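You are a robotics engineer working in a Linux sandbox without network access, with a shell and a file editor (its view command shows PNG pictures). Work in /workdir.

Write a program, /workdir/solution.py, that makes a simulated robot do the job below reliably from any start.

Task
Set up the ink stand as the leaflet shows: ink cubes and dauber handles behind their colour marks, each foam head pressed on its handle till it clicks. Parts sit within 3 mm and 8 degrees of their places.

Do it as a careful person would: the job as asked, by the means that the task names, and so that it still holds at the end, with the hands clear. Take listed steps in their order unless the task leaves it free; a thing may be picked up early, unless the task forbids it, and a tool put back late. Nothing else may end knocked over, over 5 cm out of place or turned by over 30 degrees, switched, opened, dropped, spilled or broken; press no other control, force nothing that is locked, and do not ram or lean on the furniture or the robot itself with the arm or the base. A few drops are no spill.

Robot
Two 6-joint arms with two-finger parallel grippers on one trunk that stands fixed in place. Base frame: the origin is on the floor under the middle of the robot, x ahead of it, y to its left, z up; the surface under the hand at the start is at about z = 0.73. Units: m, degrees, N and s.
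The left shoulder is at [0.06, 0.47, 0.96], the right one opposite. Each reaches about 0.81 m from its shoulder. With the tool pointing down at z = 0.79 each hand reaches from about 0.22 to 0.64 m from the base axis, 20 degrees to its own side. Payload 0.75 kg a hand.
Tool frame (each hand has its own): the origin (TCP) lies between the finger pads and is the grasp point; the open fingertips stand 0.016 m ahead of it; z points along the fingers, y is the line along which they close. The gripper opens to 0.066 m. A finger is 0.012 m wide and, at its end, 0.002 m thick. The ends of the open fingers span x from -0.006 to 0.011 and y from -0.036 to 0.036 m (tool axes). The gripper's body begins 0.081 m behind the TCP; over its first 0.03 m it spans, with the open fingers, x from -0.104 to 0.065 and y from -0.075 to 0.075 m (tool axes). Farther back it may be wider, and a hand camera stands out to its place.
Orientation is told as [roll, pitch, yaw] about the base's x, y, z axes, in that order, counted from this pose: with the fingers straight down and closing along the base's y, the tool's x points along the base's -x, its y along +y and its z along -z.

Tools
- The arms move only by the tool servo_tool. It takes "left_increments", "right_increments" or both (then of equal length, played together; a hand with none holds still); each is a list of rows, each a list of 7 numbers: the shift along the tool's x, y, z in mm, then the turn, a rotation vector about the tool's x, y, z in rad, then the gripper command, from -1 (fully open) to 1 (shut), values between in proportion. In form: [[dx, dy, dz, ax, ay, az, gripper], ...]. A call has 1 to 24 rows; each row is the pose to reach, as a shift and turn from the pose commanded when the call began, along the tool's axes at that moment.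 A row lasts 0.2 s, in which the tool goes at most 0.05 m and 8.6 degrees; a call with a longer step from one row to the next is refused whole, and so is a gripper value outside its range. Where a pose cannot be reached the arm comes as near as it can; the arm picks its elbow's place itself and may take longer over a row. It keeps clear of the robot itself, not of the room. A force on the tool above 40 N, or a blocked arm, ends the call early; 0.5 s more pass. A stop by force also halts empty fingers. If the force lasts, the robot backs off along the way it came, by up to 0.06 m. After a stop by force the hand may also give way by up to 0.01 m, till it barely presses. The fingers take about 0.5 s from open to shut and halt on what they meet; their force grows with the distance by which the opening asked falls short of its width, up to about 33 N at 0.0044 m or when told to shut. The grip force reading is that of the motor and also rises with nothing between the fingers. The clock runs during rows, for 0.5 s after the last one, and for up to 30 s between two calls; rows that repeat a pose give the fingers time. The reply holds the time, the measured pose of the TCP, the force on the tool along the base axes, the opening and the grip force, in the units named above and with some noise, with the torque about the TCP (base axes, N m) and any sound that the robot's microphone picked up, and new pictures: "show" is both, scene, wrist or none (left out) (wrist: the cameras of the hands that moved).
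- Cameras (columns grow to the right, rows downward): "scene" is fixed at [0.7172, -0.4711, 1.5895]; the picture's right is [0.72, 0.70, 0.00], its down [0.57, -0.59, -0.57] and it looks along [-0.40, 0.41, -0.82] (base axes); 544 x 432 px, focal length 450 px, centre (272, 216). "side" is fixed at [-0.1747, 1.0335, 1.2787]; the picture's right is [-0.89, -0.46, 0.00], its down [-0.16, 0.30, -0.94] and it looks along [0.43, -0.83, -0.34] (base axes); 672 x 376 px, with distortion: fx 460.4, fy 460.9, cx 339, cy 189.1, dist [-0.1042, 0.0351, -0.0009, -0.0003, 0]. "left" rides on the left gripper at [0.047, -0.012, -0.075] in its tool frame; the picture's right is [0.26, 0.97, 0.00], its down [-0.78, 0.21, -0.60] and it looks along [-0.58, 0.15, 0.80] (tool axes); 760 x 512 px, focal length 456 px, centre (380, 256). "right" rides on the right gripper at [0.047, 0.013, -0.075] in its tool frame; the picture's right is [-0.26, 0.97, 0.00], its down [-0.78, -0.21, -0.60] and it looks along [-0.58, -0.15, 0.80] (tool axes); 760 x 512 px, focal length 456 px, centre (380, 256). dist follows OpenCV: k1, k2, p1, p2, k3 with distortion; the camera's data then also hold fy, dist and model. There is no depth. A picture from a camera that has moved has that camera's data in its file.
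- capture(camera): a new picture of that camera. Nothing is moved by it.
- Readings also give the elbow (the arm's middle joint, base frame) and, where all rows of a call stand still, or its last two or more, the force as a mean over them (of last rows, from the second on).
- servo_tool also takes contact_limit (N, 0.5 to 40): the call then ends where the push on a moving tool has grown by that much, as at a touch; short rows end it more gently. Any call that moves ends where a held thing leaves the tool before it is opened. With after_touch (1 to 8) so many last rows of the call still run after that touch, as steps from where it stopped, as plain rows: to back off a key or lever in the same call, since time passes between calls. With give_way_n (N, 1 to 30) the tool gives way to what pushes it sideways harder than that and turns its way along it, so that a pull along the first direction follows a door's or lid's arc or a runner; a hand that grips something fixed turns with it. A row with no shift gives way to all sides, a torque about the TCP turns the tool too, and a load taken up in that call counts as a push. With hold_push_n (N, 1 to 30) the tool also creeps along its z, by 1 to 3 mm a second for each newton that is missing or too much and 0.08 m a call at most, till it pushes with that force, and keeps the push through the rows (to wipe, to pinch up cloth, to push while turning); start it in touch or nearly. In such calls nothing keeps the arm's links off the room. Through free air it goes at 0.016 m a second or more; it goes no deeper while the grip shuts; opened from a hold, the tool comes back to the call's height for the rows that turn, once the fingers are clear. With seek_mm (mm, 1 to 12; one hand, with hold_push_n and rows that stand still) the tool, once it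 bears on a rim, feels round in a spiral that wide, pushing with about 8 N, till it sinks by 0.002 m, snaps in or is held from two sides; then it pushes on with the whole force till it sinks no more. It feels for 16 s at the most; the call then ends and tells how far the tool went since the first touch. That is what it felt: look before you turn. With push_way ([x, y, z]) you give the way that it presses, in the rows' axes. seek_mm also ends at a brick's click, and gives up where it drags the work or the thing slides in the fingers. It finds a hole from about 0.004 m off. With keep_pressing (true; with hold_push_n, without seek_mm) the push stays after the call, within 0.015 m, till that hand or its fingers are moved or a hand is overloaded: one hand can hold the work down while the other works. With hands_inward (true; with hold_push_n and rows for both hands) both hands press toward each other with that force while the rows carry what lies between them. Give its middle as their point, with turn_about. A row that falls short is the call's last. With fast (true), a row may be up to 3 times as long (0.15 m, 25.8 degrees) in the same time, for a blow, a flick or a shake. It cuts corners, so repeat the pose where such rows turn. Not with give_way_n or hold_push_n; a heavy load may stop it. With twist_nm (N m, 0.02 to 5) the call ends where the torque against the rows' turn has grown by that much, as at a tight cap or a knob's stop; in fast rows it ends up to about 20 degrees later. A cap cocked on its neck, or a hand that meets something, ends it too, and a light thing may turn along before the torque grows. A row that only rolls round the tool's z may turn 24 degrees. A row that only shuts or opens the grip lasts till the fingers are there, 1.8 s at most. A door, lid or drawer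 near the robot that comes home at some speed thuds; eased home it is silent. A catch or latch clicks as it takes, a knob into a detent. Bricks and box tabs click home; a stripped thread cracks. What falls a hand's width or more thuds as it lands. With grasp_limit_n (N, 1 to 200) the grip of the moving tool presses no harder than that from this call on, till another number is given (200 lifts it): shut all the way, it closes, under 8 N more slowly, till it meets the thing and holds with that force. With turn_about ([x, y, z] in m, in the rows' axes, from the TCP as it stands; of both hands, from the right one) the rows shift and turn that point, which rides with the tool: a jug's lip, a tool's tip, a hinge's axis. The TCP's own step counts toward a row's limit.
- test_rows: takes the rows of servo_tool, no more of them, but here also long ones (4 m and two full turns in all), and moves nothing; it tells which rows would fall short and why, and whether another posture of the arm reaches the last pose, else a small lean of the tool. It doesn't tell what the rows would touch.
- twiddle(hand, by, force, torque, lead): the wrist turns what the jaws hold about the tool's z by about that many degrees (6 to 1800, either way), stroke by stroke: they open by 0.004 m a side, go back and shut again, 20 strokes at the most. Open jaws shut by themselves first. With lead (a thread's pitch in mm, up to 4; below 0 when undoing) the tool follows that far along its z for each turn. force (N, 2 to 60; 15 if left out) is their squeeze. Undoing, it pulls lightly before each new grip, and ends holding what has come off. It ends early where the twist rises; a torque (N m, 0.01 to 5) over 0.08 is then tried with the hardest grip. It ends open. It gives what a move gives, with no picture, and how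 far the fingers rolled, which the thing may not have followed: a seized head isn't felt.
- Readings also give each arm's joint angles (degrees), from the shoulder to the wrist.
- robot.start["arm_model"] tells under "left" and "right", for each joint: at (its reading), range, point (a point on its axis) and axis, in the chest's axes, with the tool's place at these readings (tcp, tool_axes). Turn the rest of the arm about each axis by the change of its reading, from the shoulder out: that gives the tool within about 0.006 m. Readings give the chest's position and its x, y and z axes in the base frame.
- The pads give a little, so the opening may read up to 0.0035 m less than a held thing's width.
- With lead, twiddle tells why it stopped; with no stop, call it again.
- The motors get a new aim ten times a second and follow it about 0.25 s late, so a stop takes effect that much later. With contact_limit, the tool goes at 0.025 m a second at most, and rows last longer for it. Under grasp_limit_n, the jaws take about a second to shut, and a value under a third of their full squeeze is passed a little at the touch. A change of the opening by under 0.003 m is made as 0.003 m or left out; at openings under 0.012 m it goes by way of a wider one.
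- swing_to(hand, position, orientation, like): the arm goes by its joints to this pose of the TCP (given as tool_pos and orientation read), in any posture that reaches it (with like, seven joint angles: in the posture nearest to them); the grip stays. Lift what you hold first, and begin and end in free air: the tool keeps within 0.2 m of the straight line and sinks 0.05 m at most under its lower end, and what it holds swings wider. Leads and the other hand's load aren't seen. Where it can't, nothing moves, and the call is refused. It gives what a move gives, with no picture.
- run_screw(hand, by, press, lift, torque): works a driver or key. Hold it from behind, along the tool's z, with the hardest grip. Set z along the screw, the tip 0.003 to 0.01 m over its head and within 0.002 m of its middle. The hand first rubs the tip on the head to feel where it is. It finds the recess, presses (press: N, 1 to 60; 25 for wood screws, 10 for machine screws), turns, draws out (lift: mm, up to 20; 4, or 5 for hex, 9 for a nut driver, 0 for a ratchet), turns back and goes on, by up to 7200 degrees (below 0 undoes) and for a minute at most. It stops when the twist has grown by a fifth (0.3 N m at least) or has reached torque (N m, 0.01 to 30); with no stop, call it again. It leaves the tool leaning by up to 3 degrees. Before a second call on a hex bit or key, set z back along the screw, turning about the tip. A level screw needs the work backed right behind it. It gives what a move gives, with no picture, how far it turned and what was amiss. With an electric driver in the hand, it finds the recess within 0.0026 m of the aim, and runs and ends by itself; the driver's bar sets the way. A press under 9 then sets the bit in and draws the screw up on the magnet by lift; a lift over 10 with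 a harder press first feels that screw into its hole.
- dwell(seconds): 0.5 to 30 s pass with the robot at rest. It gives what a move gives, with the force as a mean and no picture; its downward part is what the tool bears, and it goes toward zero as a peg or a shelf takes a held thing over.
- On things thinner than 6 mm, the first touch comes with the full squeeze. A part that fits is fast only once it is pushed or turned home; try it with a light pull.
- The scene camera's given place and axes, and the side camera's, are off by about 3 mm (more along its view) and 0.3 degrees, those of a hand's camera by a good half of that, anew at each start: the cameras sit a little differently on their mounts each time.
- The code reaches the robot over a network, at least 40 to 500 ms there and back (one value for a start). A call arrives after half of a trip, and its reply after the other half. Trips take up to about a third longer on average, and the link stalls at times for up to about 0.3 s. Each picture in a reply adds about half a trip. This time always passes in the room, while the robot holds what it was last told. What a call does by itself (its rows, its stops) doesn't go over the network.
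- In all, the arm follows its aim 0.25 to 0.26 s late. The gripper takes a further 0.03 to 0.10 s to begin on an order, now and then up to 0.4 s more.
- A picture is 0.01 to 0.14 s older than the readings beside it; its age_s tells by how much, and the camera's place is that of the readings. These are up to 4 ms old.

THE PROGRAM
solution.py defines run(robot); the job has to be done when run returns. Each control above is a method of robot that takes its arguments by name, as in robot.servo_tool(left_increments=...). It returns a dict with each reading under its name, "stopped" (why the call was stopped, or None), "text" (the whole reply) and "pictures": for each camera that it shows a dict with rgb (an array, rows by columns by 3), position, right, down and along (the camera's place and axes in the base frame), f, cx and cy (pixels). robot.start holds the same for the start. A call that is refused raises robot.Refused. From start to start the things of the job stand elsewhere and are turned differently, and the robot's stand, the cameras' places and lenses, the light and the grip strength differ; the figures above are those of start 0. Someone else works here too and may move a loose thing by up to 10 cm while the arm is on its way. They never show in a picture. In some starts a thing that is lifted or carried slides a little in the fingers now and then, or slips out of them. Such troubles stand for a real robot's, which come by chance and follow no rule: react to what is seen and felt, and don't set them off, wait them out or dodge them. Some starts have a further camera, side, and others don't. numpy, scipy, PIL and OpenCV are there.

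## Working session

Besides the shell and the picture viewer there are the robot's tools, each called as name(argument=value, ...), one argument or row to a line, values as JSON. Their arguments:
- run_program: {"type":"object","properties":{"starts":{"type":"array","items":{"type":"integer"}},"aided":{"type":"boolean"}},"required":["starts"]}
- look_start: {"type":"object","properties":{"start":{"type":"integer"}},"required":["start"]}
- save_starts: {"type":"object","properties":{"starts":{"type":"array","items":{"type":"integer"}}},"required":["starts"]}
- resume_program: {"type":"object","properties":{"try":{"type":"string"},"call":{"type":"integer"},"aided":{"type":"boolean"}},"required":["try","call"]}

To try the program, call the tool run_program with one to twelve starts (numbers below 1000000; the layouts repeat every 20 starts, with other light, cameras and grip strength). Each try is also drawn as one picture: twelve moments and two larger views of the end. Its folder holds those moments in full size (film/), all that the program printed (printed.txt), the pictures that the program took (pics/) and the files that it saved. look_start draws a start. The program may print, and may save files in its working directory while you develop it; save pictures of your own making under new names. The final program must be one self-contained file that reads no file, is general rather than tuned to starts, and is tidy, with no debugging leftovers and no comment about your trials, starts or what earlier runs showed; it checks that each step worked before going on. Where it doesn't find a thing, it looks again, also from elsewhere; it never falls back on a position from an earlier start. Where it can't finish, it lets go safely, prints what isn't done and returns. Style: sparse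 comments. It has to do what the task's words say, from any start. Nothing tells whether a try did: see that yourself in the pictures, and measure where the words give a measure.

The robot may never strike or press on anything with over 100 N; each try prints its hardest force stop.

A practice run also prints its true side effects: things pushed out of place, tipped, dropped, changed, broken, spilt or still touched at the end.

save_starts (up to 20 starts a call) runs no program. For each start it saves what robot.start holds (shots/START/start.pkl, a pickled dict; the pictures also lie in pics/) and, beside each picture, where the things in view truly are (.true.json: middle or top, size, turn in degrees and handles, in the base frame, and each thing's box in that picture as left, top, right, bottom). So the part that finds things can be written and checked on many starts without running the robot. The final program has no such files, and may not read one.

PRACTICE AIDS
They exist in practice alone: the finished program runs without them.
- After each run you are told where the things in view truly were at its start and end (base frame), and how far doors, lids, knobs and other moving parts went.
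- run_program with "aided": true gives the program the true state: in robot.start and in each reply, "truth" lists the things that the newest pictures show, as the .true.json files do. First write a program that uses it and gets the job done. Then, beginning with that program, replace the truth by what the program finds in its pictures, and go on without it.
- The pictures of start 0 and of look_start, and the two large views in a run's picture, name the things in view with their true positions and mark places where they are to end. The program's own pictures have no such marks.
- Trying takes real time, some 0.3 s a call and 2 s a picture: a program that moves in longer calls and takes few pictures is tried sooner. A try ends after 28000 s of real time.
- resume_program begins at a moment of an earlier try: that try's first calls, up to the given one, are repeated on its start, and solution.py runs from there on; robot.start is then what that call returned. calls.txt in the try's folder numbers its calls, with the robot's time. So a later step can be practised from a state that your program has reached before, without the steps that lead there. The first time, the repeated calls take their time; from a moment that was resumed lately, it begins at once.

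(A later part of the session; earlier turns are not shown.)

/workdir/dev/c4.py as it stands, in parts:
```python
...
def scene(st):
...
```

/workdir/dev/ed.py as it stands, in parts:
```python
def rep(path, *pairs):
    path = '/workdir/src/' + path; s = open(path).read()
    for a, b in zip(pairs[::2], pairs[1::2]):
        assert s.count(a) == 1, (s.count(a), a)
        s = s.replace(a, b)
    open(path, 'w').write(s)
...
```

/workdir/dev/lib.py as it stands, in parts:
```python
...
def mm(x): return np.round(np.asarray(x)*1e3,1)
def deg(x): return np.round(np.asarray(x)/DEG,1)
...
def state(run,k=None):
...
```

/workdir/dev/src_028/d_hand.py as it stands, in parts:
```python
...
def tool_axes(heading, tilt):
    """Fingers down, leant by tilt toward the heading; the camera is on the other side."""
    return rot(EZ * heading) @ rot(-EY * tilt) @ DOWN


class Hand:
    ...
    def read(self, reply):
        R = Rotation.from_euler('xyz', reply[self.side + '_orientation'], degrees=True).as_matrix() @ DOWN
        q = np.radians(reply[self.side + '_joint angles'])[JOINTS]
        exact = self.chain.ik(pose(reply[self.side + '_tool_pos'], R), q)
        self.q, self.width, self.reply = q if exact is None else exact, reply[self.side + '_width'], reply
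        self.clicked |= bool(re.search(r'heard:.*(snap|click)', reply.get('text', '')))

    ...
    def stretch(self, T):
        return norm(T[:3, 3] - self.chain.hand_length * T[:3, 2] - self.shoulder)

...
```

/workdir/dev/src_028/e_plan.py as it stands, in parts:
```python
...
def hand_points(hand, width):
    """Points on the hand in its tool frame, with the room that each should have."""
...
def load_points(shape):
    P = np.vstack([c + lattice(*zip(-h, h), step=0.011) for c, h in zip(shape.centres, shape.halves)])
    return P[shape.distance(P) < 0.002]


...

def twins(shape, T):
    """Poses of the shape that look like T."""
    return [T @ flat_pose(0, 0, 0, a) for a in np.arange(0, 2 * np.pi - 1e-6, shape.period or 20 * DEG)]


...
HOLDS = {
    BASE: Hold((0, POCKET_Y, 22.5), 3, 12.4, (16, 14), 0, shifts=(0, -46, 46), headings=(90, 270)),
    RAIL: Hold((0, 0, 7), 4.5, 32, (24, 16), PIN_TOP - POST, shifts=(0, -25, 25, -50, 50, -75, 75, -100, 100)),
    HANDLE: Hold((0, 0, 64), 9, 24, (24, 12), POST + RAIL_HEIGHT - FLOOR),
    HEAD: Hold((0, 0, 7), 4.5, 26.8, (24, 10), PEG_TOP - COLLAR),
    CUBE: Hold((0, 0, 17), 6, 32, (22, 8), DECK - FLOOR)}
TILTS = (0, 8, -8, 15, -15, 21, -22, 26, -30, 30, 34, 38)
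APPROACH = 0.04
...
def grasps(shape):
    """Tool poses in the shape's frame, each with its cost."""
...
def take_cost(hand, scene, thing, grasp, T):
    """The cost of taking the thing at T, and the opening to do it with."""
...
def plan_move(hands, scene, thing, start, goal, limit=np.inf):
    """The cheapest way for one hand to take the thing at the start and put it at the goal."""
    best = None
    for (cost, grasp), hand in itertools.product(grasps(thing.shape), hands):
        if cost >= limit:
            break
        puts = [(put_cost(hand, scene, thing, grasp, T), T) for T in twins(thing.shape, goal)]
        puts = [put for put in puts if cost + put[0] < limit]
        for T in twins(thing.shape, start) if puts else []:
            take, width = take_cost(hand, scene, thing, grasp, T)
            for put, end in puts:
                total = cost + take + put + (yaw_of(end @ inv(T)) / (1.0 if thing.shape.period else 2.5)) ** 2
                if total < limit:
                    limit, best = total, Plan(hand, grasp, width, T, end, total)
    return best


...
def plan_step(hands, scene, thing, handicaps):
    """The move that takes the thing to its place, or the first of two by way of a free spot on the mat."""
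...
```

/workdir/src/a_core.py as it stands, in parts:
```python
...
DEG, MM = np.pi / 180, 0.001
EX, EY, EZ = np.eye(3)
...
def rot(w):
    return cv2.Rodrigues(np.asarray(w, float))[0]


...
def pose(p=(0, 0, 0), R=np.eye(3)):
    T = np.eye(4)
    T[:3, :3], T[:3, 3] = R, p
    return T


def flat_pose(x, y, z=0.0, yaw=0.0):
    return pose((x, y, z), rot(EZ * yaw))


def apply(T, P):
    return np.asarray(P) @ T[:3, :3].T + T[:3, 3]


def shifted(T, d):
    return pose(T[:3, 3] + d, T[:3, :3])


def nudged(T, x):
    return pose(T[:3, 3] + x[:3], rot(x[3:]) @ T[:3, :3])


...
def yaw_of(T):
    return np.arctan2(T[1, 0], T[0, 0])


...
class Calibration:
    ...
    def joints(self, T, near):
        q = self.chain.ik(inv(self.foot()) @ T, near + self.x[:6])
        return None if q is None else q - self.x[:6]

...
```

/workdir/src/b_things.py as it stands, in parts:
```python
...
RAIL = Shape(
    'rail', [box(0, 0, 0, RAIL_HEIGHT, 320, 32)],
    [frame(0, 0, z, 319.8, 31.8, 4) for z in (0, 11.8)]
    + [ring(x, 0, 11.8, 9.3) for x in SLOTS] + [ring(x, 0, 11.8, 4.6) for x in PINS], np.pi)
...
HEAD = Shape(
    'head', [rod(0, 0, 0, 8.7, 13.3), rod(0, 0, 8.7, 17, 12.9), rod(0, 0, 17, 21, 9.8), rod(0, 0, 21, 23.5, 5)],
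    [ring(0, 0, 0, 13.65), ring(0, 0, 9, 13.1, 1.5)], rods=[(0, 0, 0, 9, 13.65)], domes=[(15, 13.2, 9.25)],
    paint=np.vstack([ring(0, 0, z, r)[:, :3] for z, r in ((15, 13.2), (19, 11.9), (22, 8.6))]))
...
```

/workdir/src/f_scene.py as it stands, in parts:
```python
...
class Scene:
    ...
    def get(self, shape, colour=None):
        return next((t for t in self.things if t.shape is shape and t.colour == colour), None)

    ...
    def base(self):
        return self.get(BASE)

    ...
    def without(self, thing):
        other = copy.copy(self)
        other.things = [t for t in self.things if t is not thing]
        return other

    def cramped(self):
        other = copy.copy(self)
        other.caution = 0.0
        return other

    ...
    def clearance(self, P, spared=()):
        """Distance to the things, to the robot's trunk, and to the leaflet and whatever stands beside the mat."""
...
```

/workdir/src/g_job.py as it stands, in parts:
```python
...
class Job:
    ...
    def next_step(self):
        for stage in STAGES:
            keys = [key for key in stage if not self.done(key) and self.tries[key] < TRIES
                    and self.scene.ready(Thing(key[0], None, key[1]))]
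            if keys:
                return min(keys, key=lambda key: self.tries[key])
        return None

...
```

```bash
cd /workdir && sed -n 354,380p runs/037_start450087/trace.txt; ls runs/037_start450087/state*; cat > dev/t1.py <<'E'
exec(open('/workdir/dev/lib.py').read())
job=state('037_start450087',400)
sc=job.scene
print(sc.bounds, job.area)
for t in sc.things: print(t, mm(t.T[:3,3]), t.seated)
print([h.shoulder for h in job.hands])
h=sc.get(HEAD,3)
for hand in job.hands:
    print(hand, [round(hand.stretch(h.T@flat_pose(0,0,0,a)@g),3) for c,g in grasps(HEAD)[-3:] for a in (0,1,-1)])
E
python dev/t1.py
```

```text
 321  678 PLAN green head right hand 2.99 tilt 30.0 [-3.6  0.  21.9] 50.8 to [566.5 -49.2  84. ]
 321  678   way left hand height 81.1 room 20.0
 323  682   way right hand height 81.2 room 20.0
 325  687   base 0.57 [-0.5 -0.  -0.1] [-0.  0. -0.] 2
 325  687 target green head 0.1 89 [-1.5  1.8 -0. ] True
 325  687 target green head 0.13 89 [-1.5 -6.1 -0. ] True
 325  687 TROUBLE the green head is not where it was
 327  689   way right hand height 105.8 room 20.0
 329  692   way right hand height 210.0 room 20.0
 331  695   base 0.7 [-0.  -0.4 -0. ] [-0.  -0.   0.1] 2
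 331  696 seated green head 0.0 0 [0. 0. 0.] [0. 0. 0.] None sure -0.15
 331  696 checkpoint 331
 331  696 PLAN blue head right hand 1.71 tilt 21.0 [-1.8  0.  21.4] 50.8 to [562.5 -95.4  84. ]
 332  697   way right hand height 82.1 room 20.0
 334  700 target blue head 0.6 89 [-0.2  0.  -0. ] True
 335  701   settle [-1.3  0.  -0.7] [ 0.1  0.2 -0. ]
 336  702   settle [ 0.8 -0.2  0.1] [ 0.   0.  -0.2]
 337  703   settle [ 0.9 -0.4 -0.4] [-0.1 -0.   0.1]
 338  704   settle [-0.4 -0.3  0.9] [ 0.1 -0.2  0. ]
 339  705 shut 0.0257 33.0
 339  705   way right hand height 127.6 room 17.1
 341  710 load blue head 0.73 50 [-0.4  0.3  0.7] [-0.1 -1.2  0. ] [ 3.2  0.3 16. ]
 341  710 load blue head 0.74 50 [-0.4  0.3  0.6] [-0.1 -1.3  0. ] [ 3.2  0.3 16. ]
 341  710 taker blue handle 0.67 97 [-0.6  0.3 -0. ] -0.0
 342  711   settle [-0.  -0.4  0.4] [-0.1  0.  -0. ]
 343  713   settle [ 0.  -0.5 -2.2] [-0.1  0.2 -0.2]
 344  715   settle [ 0.4 -0.5  1.2] [ 0.1 -0.1 -0.5]
runs/037_start450087/state120.pkl
runs/037_start450087/state142.pkl
runs/037_start450087/state157.pkl
runs/037_start450087/state180.pkl
runs/037_start450087/state205.pkl
runs/037_start450087/state229.pkl
runs/037_start450087/state253.pkl
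runs/037_start450087/state280.pkl
runs/037_start450087/state305.pkl
runs/037_start450087/state321.pkl
runs/037_start450087/state331.pkl
runs/037_start450087/state353.pkl
runs/037_start450087/state375.pkl
runs/037_start450087/state399.pkl
runs/037_start450087/state423.pkl
runs/037_start450087/state441.pkl
runs/037_start450087/state45.pkl
runs/037_start450087/state457.pkl
runs/037_start450087/state476.pkl
runs/037_start450087/state493.pkl
runs/037_start450087/state510.pkl
runs/037_start450087/state540.pkl
runs/037_start450087/state549.pkl
runs/037_start450087/state80.pkl
(array([ 0.402, -0.376]), array([0.64 , 0.339])) [[ 0.3   0.74]
 [-0.52  0.48]]
base [532.2 -23.8   0. ] False
rail [568.4 -26.6  36. ] True
yellow cube [429.1 321.3  -0. ] False
red cube [419.1 255.9   0. ] False
red handle [576.6  88.3  18. ] True
orange handle [573.2  42.   18. ] True
purple cube [ 428.2 -358.6    0. ] False
blue handle [561.8 -95.5  18. ] True
purple handle [ 559.5 -140.4   18. ] True
blue cube [ 621.5 -294.9   -0. ] False
orange cube [614.6 319.4  -0. ] False
orange head [573.6  42.   84. ] True
green cube [ 518.9 -297.6    0. ] False
green handle [566.4 -49.7  18. ] True
purple head [ 557.9 -141.4   84. ] True
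blue head [561.9 -95.3  84. ] True
yellow handle [569.8  -2.7  18. ] True
yellow head [570.5  -2.6  84. ] True
red head [577.5  87.6  84. ] True
green head [ 635.4 -134.     0. ] False
[array([0.05 , 0.469, 0.221]), array([ 0.04, -0.47,  0.22])]
left hand [np.float64(0.757), np.float64(0.849), np.float64(0.747), np.float64(0.747), np.float64(0.851), np.float64(0.736), np.float64(0.738), np.float64(0.853), np.float64(0.726)]
right hand [np.float64(0.611), np.float64(0.586), np.float64(0.708), np.float64(0.603), np.float64(0.574), np.float64(0.712), np.float64(0.596), np.float64(0.563), np.float64(0.716)]
```

```bash
cd /workdir && cat src/d_hand.py
```

```text
# ---------------------------------------------------------------- one arm

OPEN, REACH, SHAKE = 0.066, 0.603, 1.5 * DEG


class Trouble(Exception):
    """A step did not work out."""


class Stopped(Trouble):
    """The robot ended a move early."""


def tool_axes(heading, tilt):
    """Fingers down, leant by tilt toward the heading; the camera is on the other side."""
    return rot(EZ * heading) @ rot(-EY * tilt) @ DOWN


class Hand:
    """Moves the true tool pose in the mat's frame, making up for the joints' sag and friction."""
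    SAG = np.array([0, 2.45, 2.0, 8, 3, 0]) * DEG  # per metre of lever
    FRICTION = np.array([[0.11, 0.03, 0.05, 0.04, 0.03, 0], [0, 1.3, 0.4, 0, 0, 0]]) * DEG
    STIFFNESS = np.array([230, 230, 230, 100, 230, 230])

    def __init__(self, robot, side):
        self.robot, self.side, self.sign = robot, side, 1 if side == 'left' else -1
        self.chain, self.clicked = Chain(robot.start, side), False
        self.read(robot.start)
        self.aim, self.grip, self.slack = self.q, -1.0, np.eye(4)
        self.bias, self.lag, self.drive, self.wanted = np.zeros(6), np.zeros(6), np.zeros(6), self.q
        self.cal = Calibration(self.chain, inv(self.chain.fk(self.q)) @ camera_pose(robot.start['pictures'][side]))
        self.view = self.develop(robot.start)
        # Rows count from the commanded pose, so command one that is known.
        here = {key: list(robot.start[f'{side}_{name}']) for key, name in
                (('position', 'tool_pos'), ('orientation', 'orientation'), ('like', 'joint angles'))}
        with contextlib.suppress(robot.Refused):
            self.read(robot.swing_to(hand=side, **here))

    def __str__(self):
        return f'{self.side} hand'

    def read(self, reply):
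        R = Rotation.from_euler('xyz', reply[self.side + '_orientation'], degrees=True).as_matrix() @ DOWN
        q = np.radians(reply[self.side + '_joint angles'])[JOINTS]
        exact = self.chain.ik(pose(reply[self.side + '_tool_pos'], R), q)
        self.q, self.width, self.reply = q if exact is None else exact, reply[self.side + '_width'], reply
        self.clicked |= bool(re.search(r'heard:.*(snap|click)', reply.get('text', '')))

    @property
    def tool(self):
        return self.slack @ self.cal.tool(self.q)

    @property
    def shoulder(self):
        return apply(self.cal.foot(), self.chain.shoulder)

    def stretch(self, T):
        return norm(T[:3, 3] - self.chain.hand_length * T[:3, 2] - self.shoulder)

    def joints(self, T, near=None):
        """Joint readings at which the tool is at T, or None if that is out of easy reach."""
        if not 0.17 < self.stretch(T) < REACH:
            return None
        if near is None:
            wrist = T[:3, 3] - self.chain.hand_length * T[:3, 2] - self.shoulder
            swing, heading = np.arctan2(wrist[1], wrist[0]), np.arctan2(-T[0, 1], T[1, 1])
            near = np.array([-self.sign * swing, 30 * DEG, 80 * DEG, 0, 60 * DEG, self.sign * wrap(heading - swing)])
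        q = self.cal.joints(inv(self.slack) @ T, near)
        return q if q is not None and self.leeway(q) > 0 else None

    def leeway(self, q):
        """How far the joints are from their stops, and the wrist from lining up."""
        stops = ((q[:, None] - self.chain.limits) * (1, -1)).min()
        return min(stops - 1.5 * DEG, q[4] - 14 * DEG, 80 * DEG - abs(q[3]))

    def aim_for(self, q, drive):
        """What to command so that the joints, coming from the side that drive tells, stop at q."""
        T, axes, points = self.chain.frames(q)
        lever = np.cross(axes, apply(T, -0.1 * EZ) - points)[:, 2]
        return q + self.SAG * lever - self.bias + drive * (self.FRICTION[0] + self.FRICTION[1] * abs(lever) + self.lag)

    def play(self, aims, **options):
        """Command these joint angles, one row each."""
        for k in range(0, len(aims), 24):
            back = inv(self.chain.fk(self.aim))
            steps = [back @ self.chain.fk(q) for q in aims[k:k + 24]]
            rows = [[*map(float, np.r_[T[:3, 3] / MM, log(T[:3, :3])]), float(self.grip)] for T in steps]
            try:
                self.read(self.robot.servo_tool(**{self.side + '_increments': rows}, **options))
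            except self.robot.Refused as refusal:
                raise Trouble(f'a move of the {self} was refused: {refusal}') from None
            self.aim = self.q if self.reply['stopped'] else aims[k:k + 24][-1]
            if self.reply['stopped']:
                raise Stopped(f'the {self} was stopped: {self.reply["stopped"]}')

    def follow(self, corners, pace=0.035, shake=0.0):
        """Go through these joint readings in rows of at most the pace (m); a last shake eases the friction."""
        corners = np.array([self.q, *corners])
        poses = [self.chain.fk(q) for q in corners]
        gaps = [diff(b, a) for a, b in zip(poses, poses[1:])]
        gaps = [max(norm(d[:3]), 0.33 * norm(d[3:]), 0.2 * np.abs(b - a).max(), 1e-6)
                for d, a, b in zip(gaps, corners, corners[1:])]
        way = np.r_[0, np.cumsum(gaps)]
        count = int(np.ceil(way[-1] / pace)) + (way[-1] > 0.012) + (way[-1] > 0.06)
        strides = np.minimum(np.minimum(np.arange(1, count + 1), np.arange(count, 0, -1)), 2)
        marks = way[-1] * np.cumsum(strides) / strides.sum()
        path = np.array([np.interp(marks, way, c) for c in corners.T]).T
        aims, stuck, drive = [], self.q, np.zeros(6)
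        for q in path:
            moving = np.abs(q - stuck) > 0.04 * DEG
            drive, stuck = np.where(moving, np.sign(q - stuck), drive), np.where(moving, q, stuck)
            aims.append(self.aim_for(q, drive))
        self.drive, self.wanted = drive, path[-1]
        self.play(self.spaced(aims) + [aims[-1] + np.eye(6)[5] * shake * k for k in ((1, -1, 0, 0) if shake else [0])])

    def spaced(self, aims):
        out = [self.aim]
        for q in aims:
            d = diff(self.chain.fk(q), self.chain.fk(out[-1]))
            count = int(max(norm(d[:3]) / 0.044, norm(d[3:]) / (7.6 * DEG))) + 1
            out += list(np.linspace(out[-1], q, count + 1)[1:])
        return out[1:]

    def within_reach(self, T):
        while self.stretch(T) > REACH - MM:
            T = shifted(T, MM * unit((self.shoulder - T[:3, 3]) * (1, 1, 0)))
        return T

    def rise(self, T, q, height):
        """Joint readings from T up to the height, drawing in toward the shoulder at the end of the reach."""
        path = [q]
        for z in np.linspace(T[2, 3], height, max(int(np.ceil((height - T[2, 3]) / 0.015)), 0) + 1)[1:]:
            T = self.within_reach(shifted(T, EZ * (z - T[2, 3])))
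            q = self.joints(T, q)
            if q is None:
                break
            path.append(q)
        return path

    def lift(self, by):
        self.follow(self.rise(self.tool, self.q, self.tool[2, 3] + by), 0.02)

    def move(self, T, pace=0.02, shake=SHAKE):
        """Go to T in a straight line."""
        start, path = self.tool, [self.q]
        d = diff(T, start)
        for t in np.linspace(0, 1, int(norm(d[:3]) / 0.02) + 2)[1:]:
            path.append(self.joints(self.within_reach(nudged(start, t * d)), path[-1]))
            if path[-1] is None or self.stretch(T) > REACH + 0.003:
                raise Trouble(f'the {self} cannot reach')
        self.follow(path[1:], pace, shake)

    def settle(self, T, tolerance, points=np.zeros((1, 3)), tries=4):
        """Go to T till the points (tool frame) are within the tolerance sideways, and thrice that in height."""
        for _ in range(tries):
            self.move(T)
            miss = np.clip(self.q - self.wanted, -0.6 * DEG, 0.6 * DEG)
            self.bias += 0.2 * abs(self.drive) * miss
            self.lag = np.clip(self.lag - 0.12 * self.drive * miss, -0.3 * DEG, 0.5 * DEG)
            trace('  settle', mm((apply(self.tool, points) - apply(T, points)).mean(0)), deg(diff(self.tool, T)[3:]))  #D
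            if norm((apply(T, points) - apply(self.tool, points)) * (1, 1, 0.33), axis=1).max() < tolerance:
                return

    def press(self, T, force):
        """Aim beyond T by as much as the soft joints need to push down there with this force."""
        q = self.joints(self.within_reach(T), self.q)
        if q is None:
            raise Trouble(f'the {self} cannot reach')
        aim = self.aim_for(q, 0) - force * self.chain.jacobian(q)[1][2] / self.STIFFNESS
        self.play(self.spaced([(aim + self.aim) / 2, aim]) + [aim])

    def set_width(self, width):
        self.grip = 1 - 2 * np.clip(width, 0, OPEN) / OPEN
        self.play([self.aim] * 3)

    def develop(self, reply):
        view = View(reply['pictures'][self.side], None)
        view.q = self.q
        view.side = self.side  #D
        view.hidden = silhouette(view.at(self.cal.mount()), fingers(self.width), 14 if self.cal.count < 8 else 11)
        self.cal.locate(view, self.q)
        return view

    def look(self):
        self.play([self.aim], show='wrist')
        self.view = self.develop(self.reply)
        self.trust(self.view)
        return self.view

    def trust(self, view):
        self.slack = view.T @ inv(self.cal.tool(self.q) @ self.cal.mount())
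```

```bash
cd /workdir && cat > dev/t1.py <<'E'
exec(open('/workdir/dev/lib.py').read())
job=state('037_start450087',331)
sc=job.scene
h=sc.get(HEAD,3)
print(mm(h.T[:3,3]), [str(t) for t in sc.things if t.seated])
hand=job.hands[1]
print(hand.chain.hand_length)
hold=HOLDS[HEAD]
def G(tilt):
    grasp = pose(MM * np.array(hold.point), tool_axes(0, tilt * DEG))
    grasp = grasp @ pose(MM * np.array([-2.5, 0, hold.depth - 16]))
    return shifted(grasp, EZ * MM * (8.5 * abs(np.sin(tilt * DEG)) - hold.depth * (1 - np.cos(tilt * DEG))))
P,margin=hand_points(hand,0.036)
for tilt in (21,26,30,34,38,42,46,50):
    row=[]
    for hd in range(-10,100,10):
        tool=flat_pose(*h.T[:2,3],0,hd*DEG)@G(tilt)
        W=apply(tool,P)
        a=clearance(W,sc.without(h).things).min(); b=sc.without(h).clearance(W).min()
        q=hand.joints(tool)
        row.append(f"{hand.stretch(tool):.3f}/{a*1e3:3.0f}/{b*1e3:3.0f}{' ' if q is not None else 'x'}")
    print(tilt,f"{W[P[:,2]<-.045,2].min()*1e3:3.0f}",' '.join(row))
E
python dev/t1.py; cat dev/m2.py
```

```text
[ 635.4 -134.     0. ] ['rail', 'red handle', 'orange handle', 'blue handle', 'purple handle', 'orange head', 'green handle', 'yellow handle', 'red head']
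0.19972415978043315
21  56 0.629/ -5/ -5x 0.621/ -2/ -2x 0.615/ -6/ -6x 0.612/ -5/ -5x 0.611/ -1/ -1x 0.612/ -2/ -2x 0.616/ -1/ -1x 0.622/  1/  1x 0.630/  4/  4x 0.640/  8/  8x 0.651/ 13/ 13x
26  52 0.617/ -6/ -6x 0.607/ -1/ -1x 0.600/ -5/ -5x 0.595/ -4/ -4x 0.594/ -1/ -1x 0.596/ -6/ -6x 0.600/ -1/ -1x 0.608/  1/  1x 0.618/  5/  5x 0.631/  9/  9x 0.645/ 15/ 15x
30  49 0.608/ -7/ -7x 0.597/ -2/ -2x 0.588/ -3/ -3  0.583/ -3/ -3  0.581/ -2/ -2  0.583/ -8/ -8  0.589/ -2/ -2  0.598/ -0/ -0x 0.609/  4/  4x 0.624/ 11/ 11x 0.640/ 17/ 14x
34  44 0.600/ -6/ -6x 0.587/ -6/ -6  0.577/ -6/ -6  0.571/ -6/ -6  0.569/ -5/ -5  0.571/ -8/ -8  0.578/ -4/ -4  0.588/ -2/ -2  0.601/  2/  2x 0.618/ 10/ 10x 0.636/ 20/ 11x
38  38 0.592/ -8/ -8x 0.577/ -5/ -5  0.566/ -6/ -6  0.559/ -7/ -7  0.557/ -6/ -6  0.560/ -8/ -8  0.567/ -6/ -6  0.579/ -4/ -4  0.594/ -0/ -0x 0.612/  9/  9x 0.632/ 20/  9x
42  32 0.585/ -7/ -7x 0.569/ -7/ -7  0.557/ -7/ -7  0.549/ -7/ -7  0.547/ -6/ -6  0.550/ -8/ -8  0.558/ -5/ -5  0.570/ -5/ -5  0.587/ -1/ -1x 0.607/  9/  9x 0.629/ 20/  6x
46  25 0.579/ -8/ -8  0.561/ -6/ -6  0.548/ -6/ -6  0.540/ -7/ -7  0.537/ -6/ -6x 0.540/ -8/ -8  0.549/ -6/ -6  0.563/ -6/ -6  0.581/ -2/ -2  0.603/  9/  9x 0.627/ 19/  4x
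50  18 0.574/ -7/ -7  0.555/ -7/ -7  0.540/ -7/ -7  0.531/ -6/ -6x 0.528/ -6/ -6x 0.532/ -8/ -8x 0.541/ -6/ -6  0.556/ -6/ -6  0.576/ -0/ -0  0.599/ 10/ 10x 0.625/ 18/  1x
exec(open('/workdir/dev/lib.py').read())
np.set_printoptions(legacy='1.25')
rng=np.random.default_rng(1)
runs=[d[5:] for d in sorted(glob.glob('runs/02[56]*'))]
order=[(RAIL,None)]+list(itertools.product((HANDLE,HEAD,CUBE),range(6)))
for n in range(420):
    run=runs[n%len(runs)]; ks=sorted(int(f.split('state')[-1][:-4]) for f in glob.glob(f'runs/{run}/state*.pkl'))
    job=state(run,int(rng.choice(ks)) if rng.random()>0.15 else ks[0]); S=job.scene; key=job.next_step(); t=key and S.get(*key)
    if not t or t.seated: continue
    low,high=S.bounds; T0=t.T
    for _ in range(300):
        d=rot(EZ*rng.uniform(0,7))@EX*rng.uniform(0.03,0.1); T=nudged(T0,np.r_[d,0,0,rng.uniform(-1,1)*(0.3 if t.shape is RAIL else 3)])
        W=apply(T,load_points(t.shape))
        if (W[:,:2]>low-0.012).all() and (W[:,:2]<high+0.012).all() and clearance(W,S.without(t).things).min()>0.008: break
    else: continue
    t.T=T; t0=time.time(); steps=[]
    for _ in range(3):
        p=plan_step(job.hands,S,t,{}); c=''
        if p is None: p=plan_step(job.hands,S.cramped(),t,{}); c='cramped'
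        steps.append(p and (c,round(p.cost,1)))
        if p is None or p.end[2,3]>0.001: break
        t.T=p.end
    bad=None in steps or len(steps)>2 or any(s[0] or s[1]>9 for s in steps)
    print('BAD' if bad else 'ok',run,t,mm(T[:2,3]),int(deg(yaw_of(T))),steps,round(time.time()-t0),'near',mm(clearance(W,S.without(t).things).min()),flush=True)
```

View /workdir/runs/037_start450087/film.png

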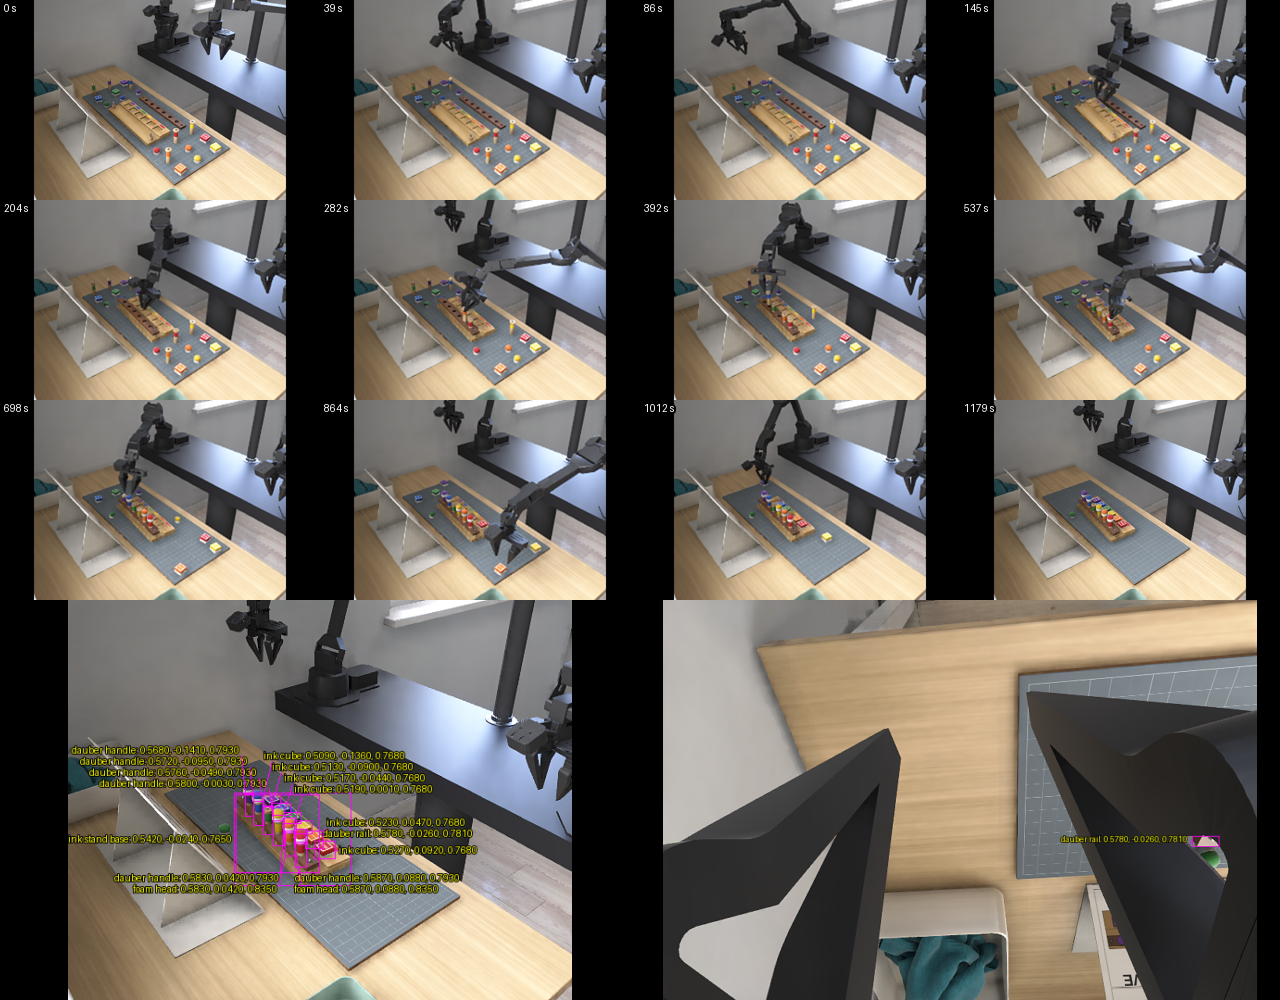

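```bash
cd /workdir && cp -r src dev/src_037 && cat dev/ed.py && python - <<'E'
exec(open('/workdir/dev/ed.py').read())
rep('src/e_plan.py','''def twins(shape, T):
    """Poses of the shape that look like T."""
    return [T @ flat_pose(0, 0, 0, a) for a in np.arange(0, 2 * np.pi - 1e-6, shape.period or 20 * DEG)]''','''def twins(shape, T, step=20 * DEG):
    """Poses of the shape that look like T."""
    return [T @ flat_pose(0, 0, 0, a) for a in np.arange(0, 2 * np.pi - 1e-6, shape.period or step)]''')
rep('src/e_plan.py','''        for T in twins(thing.shape, start) if puts else []:''','''        for T in twins(thing.shape, start, (20 if scene.caution else 4) * DEG) if puts else []:''')
rep('src/e_plan.py','30, 34, 38)','30, 34, 38, 42, 46)')
E
cat > dev/t1.py <<'E'
exec(open('/workdir/dev/lib.py').read())
for k in (331,400,549):
    job=state('037_start450087',k)
    sc=job.scene
    h=sc.get(HEAD,3)
    t0=time.time()
    p=plan_step(job.hands,sc.cramped(),h,{})
    print(k,p and (p.cost,deg(np.arcsin(p.grasp[0,2])),deg(yaw_of(p.start)),mm(p.width),mm(p.end[:3,3])),time.time()-t0)
E
python dev/t1.py
```

```text
def rep(path, *pairs):
    path = '/workdir/src/' + path; s = open(path).read()
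    for a, b in zip(pairs[::2], pairs[1::2]):
        assert s.count(a) == 1, (s.count(a), a)
        s = s.replace(a, b)
    open(path, 'w').write(s)
def between(path, a, b, new):
    path = '/workdir/src/' + path; s = open(path).read()
    assert s.count(a) == 1, (s.count(a), a)
    i = s.index(a); j = s.index(b, i + 1) if b else len(s)
    open(path, 'w').write(s[:i] + new + s[j:])
331 None 6.824589490890503
400 None 8.389313220977783
549 None 8.45248794555664Traceback (most recent call last):
  File "<stdin>", line 2, in <module>
  File "<string>", line 2, in rep
FileNotFoundError: [Errno 2] No such file or directory: '/workdir/src/src/e_plan.py'
```

```bash
cd /workdir && python - <<'E'
exec(open('/workdir/dev/ed.py').read())
rep('e_plan.py','''def twins(shape, T):
    """Poses of the shape that look like T."""
    return [T @ flat_pose(0, 0, 0, a) for a in np.arange(0, 2 * np.pi - 1e-6, shape.period or 20 * DEG)]''','''def twins(shape, T, step=20 * DEG):
    """Poses of the shape that look like T."""
    return [T @ flat_pose(0, 0, 0, a) for a in np.arange(0, 2 * np.pi - 1e-6, shape.period or step)]''')
rep('e_plan.py','''        for T in twins(thing.shape, start) if puts else []:''','''        for T in twins(thing.shape, start, (20 if scene.caution else 4) * DEG) if puts else []:''')
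rep('e_plan.py','30, 34, 38)','30, 34, 38, 42, 46)')
E
python dev/t1.py
```

```text
331 None 43.3545606136322
400 None 28.89627742767334
549 None 27.72049856185913
```

```bash
cd /workdir && cat > dev/t1.py <<'E'
exec(open('/workdir/dev/lib.py').read())
job=state('037_start450087',331)
sc=job.scene.cramped()
h=sc.get(HEAD,3)
hand=job.hands[1]
P,margin=hand_points(hand,0.0352)
for c,g in grasps(HEAD)[-4:]:
    for hd in range(66,86,2):
        T=flat_pose(*h.T[:2,3],0,hd*DEG); tool=T@g
        poses = [tool, tool @ pose(-EZ * APPROACH), shifted(tool, EZ * 0.04)]
        q=hand.cal.joints(tool,np.array([0.5,0.6,1,0,1,-0.5]))
        print(deg(np.arcsin(g[0,2])),hd,[round(float(hand.stretch(p)),3) for p in poses],[float(mm(sc.without(h).clearance(apply(p,P)).min())) for p in poses],None if q is None else deg(q),take_cost(hand,sc,h,g,T))
print(deg(hand.chain.limits))
E
python dev/t1.py
```

```text
34.0 66 [0.596, 0.579, 0.595] [0.6, 15.7, 16.3] [ 22.6  71.5  32.5  28.8  56.2 -58.7] (inf, 0)
34.0 68 [0.598, 0.582, 0.598] [0.7, 16.7, 17.3] [ 22.3  73.   29.4  29.1  58.7 -60.1] (inf, 0)
34.0 70 [0.601, 0.586, 0.6] [1.9, 17.8, 18.5] [ 22.1  75.   25.4  29.3  61.5 -61.3] (inf, 0)
34.0 72 [0.604, 0.589, 0.604] [3.4, 19.0, 19.7] [ 21.8  78.   19.3  29.2  65.3 -61.8] (inf, 0)
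34.0 74 [0.608, 0.593, 0.607] [5.0, 20.3, 21.1] None (inf, 0)
34.0 76 [0.611, 0.597, 0.61] [6.7, 21.7, 22.5] None (inf, 0)
34.0 78 [0.614, 0.601, 0.613] [8.5, 23.1, 24.0] None (inf, 0)
34.0 80 [0.618, 0.605, 0.617] [10.3, 24.7, 25.0] None (inf, 0)
34.0 82 [0.621, 0.61, 0.62] [12.2, 25.0, 25.0] None (inf, 0)
34.0 84 [0.625, 0.614, 0.624] [14.1, 25.0, 25.0] None (inf, 0)
38.0 66 [0.587, 0.569, 0.586] [-2.0, 12.3, 15.3] [ 21.8  68.7  39.8  35.4  50.7 -65.4] (inf, 0)
38.0 68 [0.591, 0.572, 0.589] [-0.5, 13.5, 16.7] [ 21.5  70.   37.2  35.6  53.  -66.7] (inf, 0)
38.0 70 [0.594, 0.577, 0.592] [0.3, 14.8, 18.2] [ 21.2  71.4  34.3  35.7  55.5 -67.9] (inf, 0)
38.0 72 [0.597, 0.581, 0.596] [2.1, 16.0, 19.7] [ 20.9  73.1  30.7  35.7  58.3 -68.9] (inf, 0)
38.0 74 [0.601, 0.585, 0.599] [3.9, 17.4, 21.2] [ 20.7  75.3  26.2  35.5  61.4 -69.5] (inf, 0)
38.0 76 [0.604, 0.589, 0.603] [5.8, 18.9, 22.9] [ 20.4  78.7  19.3  35.1  65.6 -69.3] (inf, 0)
38.0 78 [0.608, 0.594, 0.607] [7.7, 20.6, 24.5] None (inf, 0)
38.0 80 [0.612, 0.599, 0.611] [9.7, 22.3, 25.0] None (inf, 0)
38.0 82 [0.616, 0.603, 0.614] [12.0, 24.1, 25.0] None (inf, 0)
38.0 84 [0.62, 0.608, 0.618] [14.1, 25.0, 25.0] None (inf, 0)
42.0 66 [0.58, 0.559, 0.578] [-3.8, 8.7, 14.7] [ 21.   67.1  45.   42.9  46.7 -72.8] (inf, 0)
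42.0 68 [0.583, 0.564, 0.581] [-2.1, 9.9, 16.4] [ 20.7  68.2  42.7  42.9  49.1 -73.9] (inf, 0)
42.0 70 [0.587, 0.568, 0.585] [-1.1, 11.2, 18.2] [ 20.4  69.5  40.   42.7  51.5 -74.8] (inf, 0)
42.0 72 [0.591, 0.573, 0.589] [0.9, 12.6, 20.0] [ 20.1  71.   37.   42.5  54.2 -75.6] (inf, 0)
42.0 74 [0.595, 0.578, 0.593] [2.9, 14.2, 21.7] [ 19.8  72.7  33.4  42.1  57.  -76.1] (inf, 0)
42.0 76 [0.599, 0.582, 0.597] [5.3, 16.1, 23.5] [ 19.5  74.8  29.   41.7  60.1 -76.3] (inf, 0)
42.0 78 [0.603, 0.587, 0.601] [7.5, 18.3, 24.8] [ 19.3  77.8  22.9  41.   63.9 -75.9] (inf, 0)
42.0 80 [0.607, 0.593, 0.605] [9.8, 20.5, 25.0] None (inf, 0)
42.0 82 [0.611, 0.598, 0.609] [12.0, 22.8, 25.0] None (inf, 0)
42.0 84 [0.616, 0.603, 0.614] [14.3, 25.0, 25.0] None (inf, 0)
46.0 66 [0.573, 0.551, 0.571] [-5.4, 4.7, 14.7] [ 20.3  66.1  49.1  51.3  43.9 -81. ] (inf, 0)
46.0 68 [0.577, 0.556, 0.574] [-3.6, 5.8, 16.7] [ 19.9  67.2  46.8  50.8  46.3 -81.7] (inf, 0)
46.0 70 [0.581, 0.561, 0.578] [-1.7, 7.4, 18.6] [ 19.6  68.4  44.3  50.2  48.9 -82.2] (inf, 0)
46.0 72 [0.585, 0.566, 0.582] [0.4, 9.6, 20.7] [ 19.2  69.8  41.4  49.6  51.5 -82.6] (inf, 0)
46.0 74 [0.589, 0.571, 0.587] [3.0, 12.0, 22.5] [ 18.9  71.3  38.2  49.   54.2 -82.8] (inf, 0)
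46.0 76 [0.594, 0.576, 0.591] [5.2, 14.6, 23.4] [ 18.6  73.2  34.4  48.3  57.1 -82.8] (inf, 0)
46.0 78 [0.598, 0.582, 0.595] [7.6, 17.3, 24.4] [ 18.4  75.5  29.7  47.4  60.4 -82.4] (inf, 0)
46.0 80 [0.603, 0.587, 0.6] [9.8, 19.9, 25.0] [ 18.1  78.7  23.   46.4  64.3 -81.3] (inf, 0)
46.0 82 [0.607, 0.593, 0.605] [12.2, 22.5, 25.0] None (inf, 0)
46.0 84 [0.612, 0.599, 0.609] [11.9, 25.0, 25.0] None (inf, 0)
[[-175.  175.]
 [-104.   70.]
 [   2.  178.]
 [-175.  175.]
 [-105.  126.]
 [-175.  175.]]
```

```bash
cd /workdir && cp dev/src_037/e_plan.py src/e_plan.py && cat > dev/m3.py <<'E'
exec(open('/workdir/dev/lib.py').read())
np.set_printoptions(legacy='1.25')
rng=np.random.default_rng(int(sys.argv[1]))
runs=[d[5:] for d in sorted(glob.glob('runs/03[457]*')+glob.glob('runs/02[78]*')) if glob.glob(d+'/state*.pkl')]
for n in range(330):
    run=runs[rng.integers(len(runs))]; ks=sorted(int(f.split('state')[-1][:-4]) for f in glob.glob(f'runs/{run}/state*.pkl'))
    k=int(rng.choice(ks))
    try: job=state(run,k)
    except Exception as e: print('skip',run,e); continue
    S=job.scene; key=job.next_step(); t=key and S.get(*key)
    if not t or t.seated: continue
    low,high=S.bounds; T0=t.T
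    for _ in range(300):
        d=rot(EZ*rng.uniform(0,7))@EX*rng.uniform(0.04,0.1); T=nudged(T0,np.r_[d,0,0,rng.uniform(-1,1)*(0.3 if t.shape is RAIL else 3)])
        W=apply(T,load_points(t.shape))
        if (W[:,:2]>low-0.012).all() and (W[:,:2]<high+0.012).all() and clearance(W,S.without(t).things).min()>0.012: break
    else: continue
    t.T=T; t0=time.time(); c=''
    p=plan_step(job.hands,S,t,{})
    if p is None: p=plan_step(job.hands,S.cramped(),t,{}); c='cramped'
    print('NONE' if p is None else c or 'ok',run,k,'|',t,'|',mm(T[:2,3]),int(deg(yaw_of(T))),p and round(p.cost,1),round(time.time()-t0),'base',mm(S.base.T[:2,3]),'near',mm(clearance(W,S.without(t).things).min()),flush=True)
E
(timeout 560 python dev/m3.py 1 > /tmp/m3a.txt &) ; timeout 560 python dev/m3.py 2 > /tmp/m3b.txt; cat /tmp/m3a.txt /tmp/m3b.txt | cut -d' ' -f1 | sort | uniq -c; grep -h "NONE\|cramped" /tmp/m3[ab].txt
```

```text
      2 NONE
      1 cramped
    603 ok
NONE 037_start450087 45 | rail | [456.5 -95.1] 93 None 1 base [570.3 -20. ] near 13.0
cramped 028_start100147 450 | blue cube | [ 635.  -211.4] -88 4.6 4 base [531.5 -23.3] near 25.0
NONE 034_start200087 36 | rail | [475.7 -34.7] 90 None 1 base [570.3 -19.8] near 16.9
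```

```bash
cd /workdir && cat runs/036_start420023/printed.txt; echo; cat runs/037_start420023/printed.txt; grep -n "missing\|survey\|TROUBLE\|yellow cube\|doubt" runs/037_start420023/trace.txt | cut -c1-220 | head -70; cat dev/sv2.py; cat dev/sh.py
```

```text
Not done: yellow cube

the blue cube is not where it was
The ink stand is set up.
15:  28   50 missing [('handle', 5), ('cube', 2)]
18:  30   58 missing [('cube', 2)]
20:  32   63 missing [('cube', 2)]
23:  35   69 missing [('cube', 2)]
25:  37   73 missing [('cube', 2)]
28:  39   77 missing [('cube', 2)]
32:  42   83 missing [('cube', 2)]
35:  44   87 missing [('cube', 2)]
38:  46   92 missing [('cube', 2)]
41:  49   97 missing [('cube', 2)]
44:  51  102 missing [('cube', 2)]
46:  53  107 missing [('cube', 2)]
50:  56  114 survey base:407,-25 rail:295,-20 green cube:379,-298 purple cube:288,-359 red cube:279,256 orange handle:480,256 yellow handle:293,189 blue handle:286,-292 blue cube:481,-295 red handle:383,188 orange head:3
479: 407  758 seated yellow cube 0.15 150 [-1.1  0.3 -0.5] [-0.  -0.   0.2] (64, 0.61) sure -0.29
480: 407  758 missing [('cube', 2)]
483: 409  761 missing [('cube', 2)]
487: 412  767 missing [('cube', 2)]
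490: 414  772 missing [('cube', 2)]
493: 416  776 missing [('cube', 2)]
496: 418  781 missing [('cube', 2)]
498: 420  786 missing [('cube', 2)]
501: 423  791 missing [('cube', 2)]
503: 425  796 missing [('cube', 2)]
506: 427  800 missing [('cube', 2)]
509: 429  804 missing [('cube', 2)]
512: 432  810 missing [('cube', 2)]
515: 434  815 missing [('cube', 2)]
518: 436  821 missing [('cube', 2)]
548: 459  865 TROUBLE the blue cube is not where it was
553: 465  873 seated yellow cube 0.47 30 [-1.1  0.3  0.3] [-0.   0.  -0.4] (74, 0.35) sure 0.17
555: 465  873 missing [('cube', 2)]
558: 467  876 missing [('cube', 2)]
560: 469  879 missing [('cube', 2)]
563: 471  884 missing [('cube', 2)]
566: 473  889 missing [('cube', 2)]
569: 475  892 missing [('cube', 2)]
573: 478  899 missing [('cube', 2)]
724: 614 1124 PLAN yellow cube left hand 0.46 tilt 8.0 [ 1.1  0.  28.4] 54.0 to [279.6 -34.2   0. ]
726: 617 1130 target yellow cube 0.6 189 [-0.2 -0.2  0. ] True
732: 624 1143 load yellow cube 0.75 119 [ 0.3 -0.2 -0.3] [-0.1  0.6 -0.3] [ 2.8 -0.2 11.3]
734: 630 1149 target yellow cube 0.71 161 [ 0.1  0.2 -0. ] True
736: 630 1149 PLAN yellow cube right hand 2.57 tilt 0.0 [ 2.5  0.  27. ] 54.0 to [432.8 -45.6  18. ]
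739: 635 1158 target yellow cube 0.81 192 [ 0.1  0.  -0. ] True
746: 641 1169 load yellow cube 0.79 120 [0.5 0.1 0.2] [0.3 0.8 0.3] [ 2.5  0.2 10.7]
755: 649 1183 load yellow cube 0.79 105 [ 0.4  0.1 -0.4] [-0.1  0.7 -0. ] [ 2.7  0.3 10.4]
758: 652 1187 seated yellow cube 0.82 164 [ 0.5  0.6 -0.1] [-1.1 -1.   0.2] (82, 0.91) sure 0.68
783: 658 1201 seated yellow cube 0.67 254 [0.2 0.2 0.2] [ 0.1  0.1 -0.5] (73, 1.2) sure 0.48
from lib import *
import re as _re
def replay(run,cast=0.0,gain=1.0):
    d=glob.glob(f'runs/{run}*')[0]
    line=[l for l in open(d+'/trace.txt') if ' survey ' in l][0]; last=int(line.split()[0])
    job=state(run); ms=moves(d+'/moves.pkl'); views=[]; rep=[]
    g=gain*np.exp(cast*np.array([0.65/2+0.76/3,-0.65/2+0.76/3,-0.76*2/3]))
    for hand in job.hands:
        cal=Calibration(hand.chain,hand.cal.nominal_mount); own=[]
        for f in sorted(glob.glob(d+f'/pics/*_{hand.side}.json')):
            k=int(f.split('/')[-1].split('_')[0])
            pic=json.load(open(f))
            mine=[m for m in ms if m[1]==hand.side and m[0]<=last]
            cands=[m[5] for m in mine]+[mine[0][2]]
            ds=[norm(diff(hand.chain.fk(q)@cal.nominal_mount,camera_pose(pic))) for q in cands]
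            if k and (min(ds)>0.01 or k>last*1.5): break
            near=cands[np.argmin(ds)]
            pic=pic; pic['rgb']=np.clip(cv2.imread(f[:-4]+'png')[:,:,::-1]*g,0,255).astype('u1')
            q=hand.chain.ik(camera_pose(pic)@inv(cal.nominal_mount),near)
            v=View(pic,None); v.q=q; v.hidden=silhouette(v.at(cal.mount()),fingers(0.066),14 if cal.count<8 else 11)
            cal.locate(v,q)
            if k: own.append(v)
        for v in own: cal.locate(v,v.q,learn=False)
        own=[v for v in own if v.locked]
        base=find_base(own[:6]) or find_base(own)
        rep.append(f'{len(own)} {cal.grey.real:.2f},{cal.grey.imag:.2f} '+('ok' if base else 'NOBASE'))
        if base is None: continue
        shift=np.round((job.scene.base.T-base.T)[:3,3]/GRID)*GRID
        views+=[v.at(shifted(v.T,shift)) for v in own]
    sc=Scene(job.hands); sc.things=[job.scene.base]
    sc.find(views,job.area)
    bad=[]; hs=[]
    for t in job.scene.things[1:]:
        o=sc.get(t.shape,t.colour)
        if o is None: bad.append(f'no {t}')
        elif norm((o.T-t.T)[:2,3])>0.004: bad.append(f'WRONG {t}')
        elif t.shape is not RAIL: hs.append((t.shape.name,t.colour,o.paint))
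    print(run,cast,gain,rep,bad,'worst',np.round(max(hue_misfit(p,k) for _,k,p in hs),2) if hs else None,flush=True)
    return hs
if __name__=='__main__':
    cast,gain=float(sys.argv[1]),float(sys.argv[2]); hs=[]
    for r in sys.argv[3:]:
        try: hs+=replay(r,cast,gain)
        except IndexError as e: print(r,'skip')
    for n in ('handle','head','cube'):
        print(n,' | '.join('%d±%.1f %.2f'%(np.median(a:=[(np.angle(p)/DEG)%360 for m,c,p in hs if n in m and c==k]),np.std(a),np.median([abs(p) for m,c,p in hs if n in m and c==k])) for k in range(6)))
# sheet of overlay pictures: sh.py run n calls...
exec(open('dev/lib.py').read())
d=glob.glob('runs/'+sys.argv[1]+'*')[0]
sheet([cv2.imread(f'{d}/o{int(k):04d}.jpg') for k in sys.argv[3:]],int(sys.argv[2]))
```

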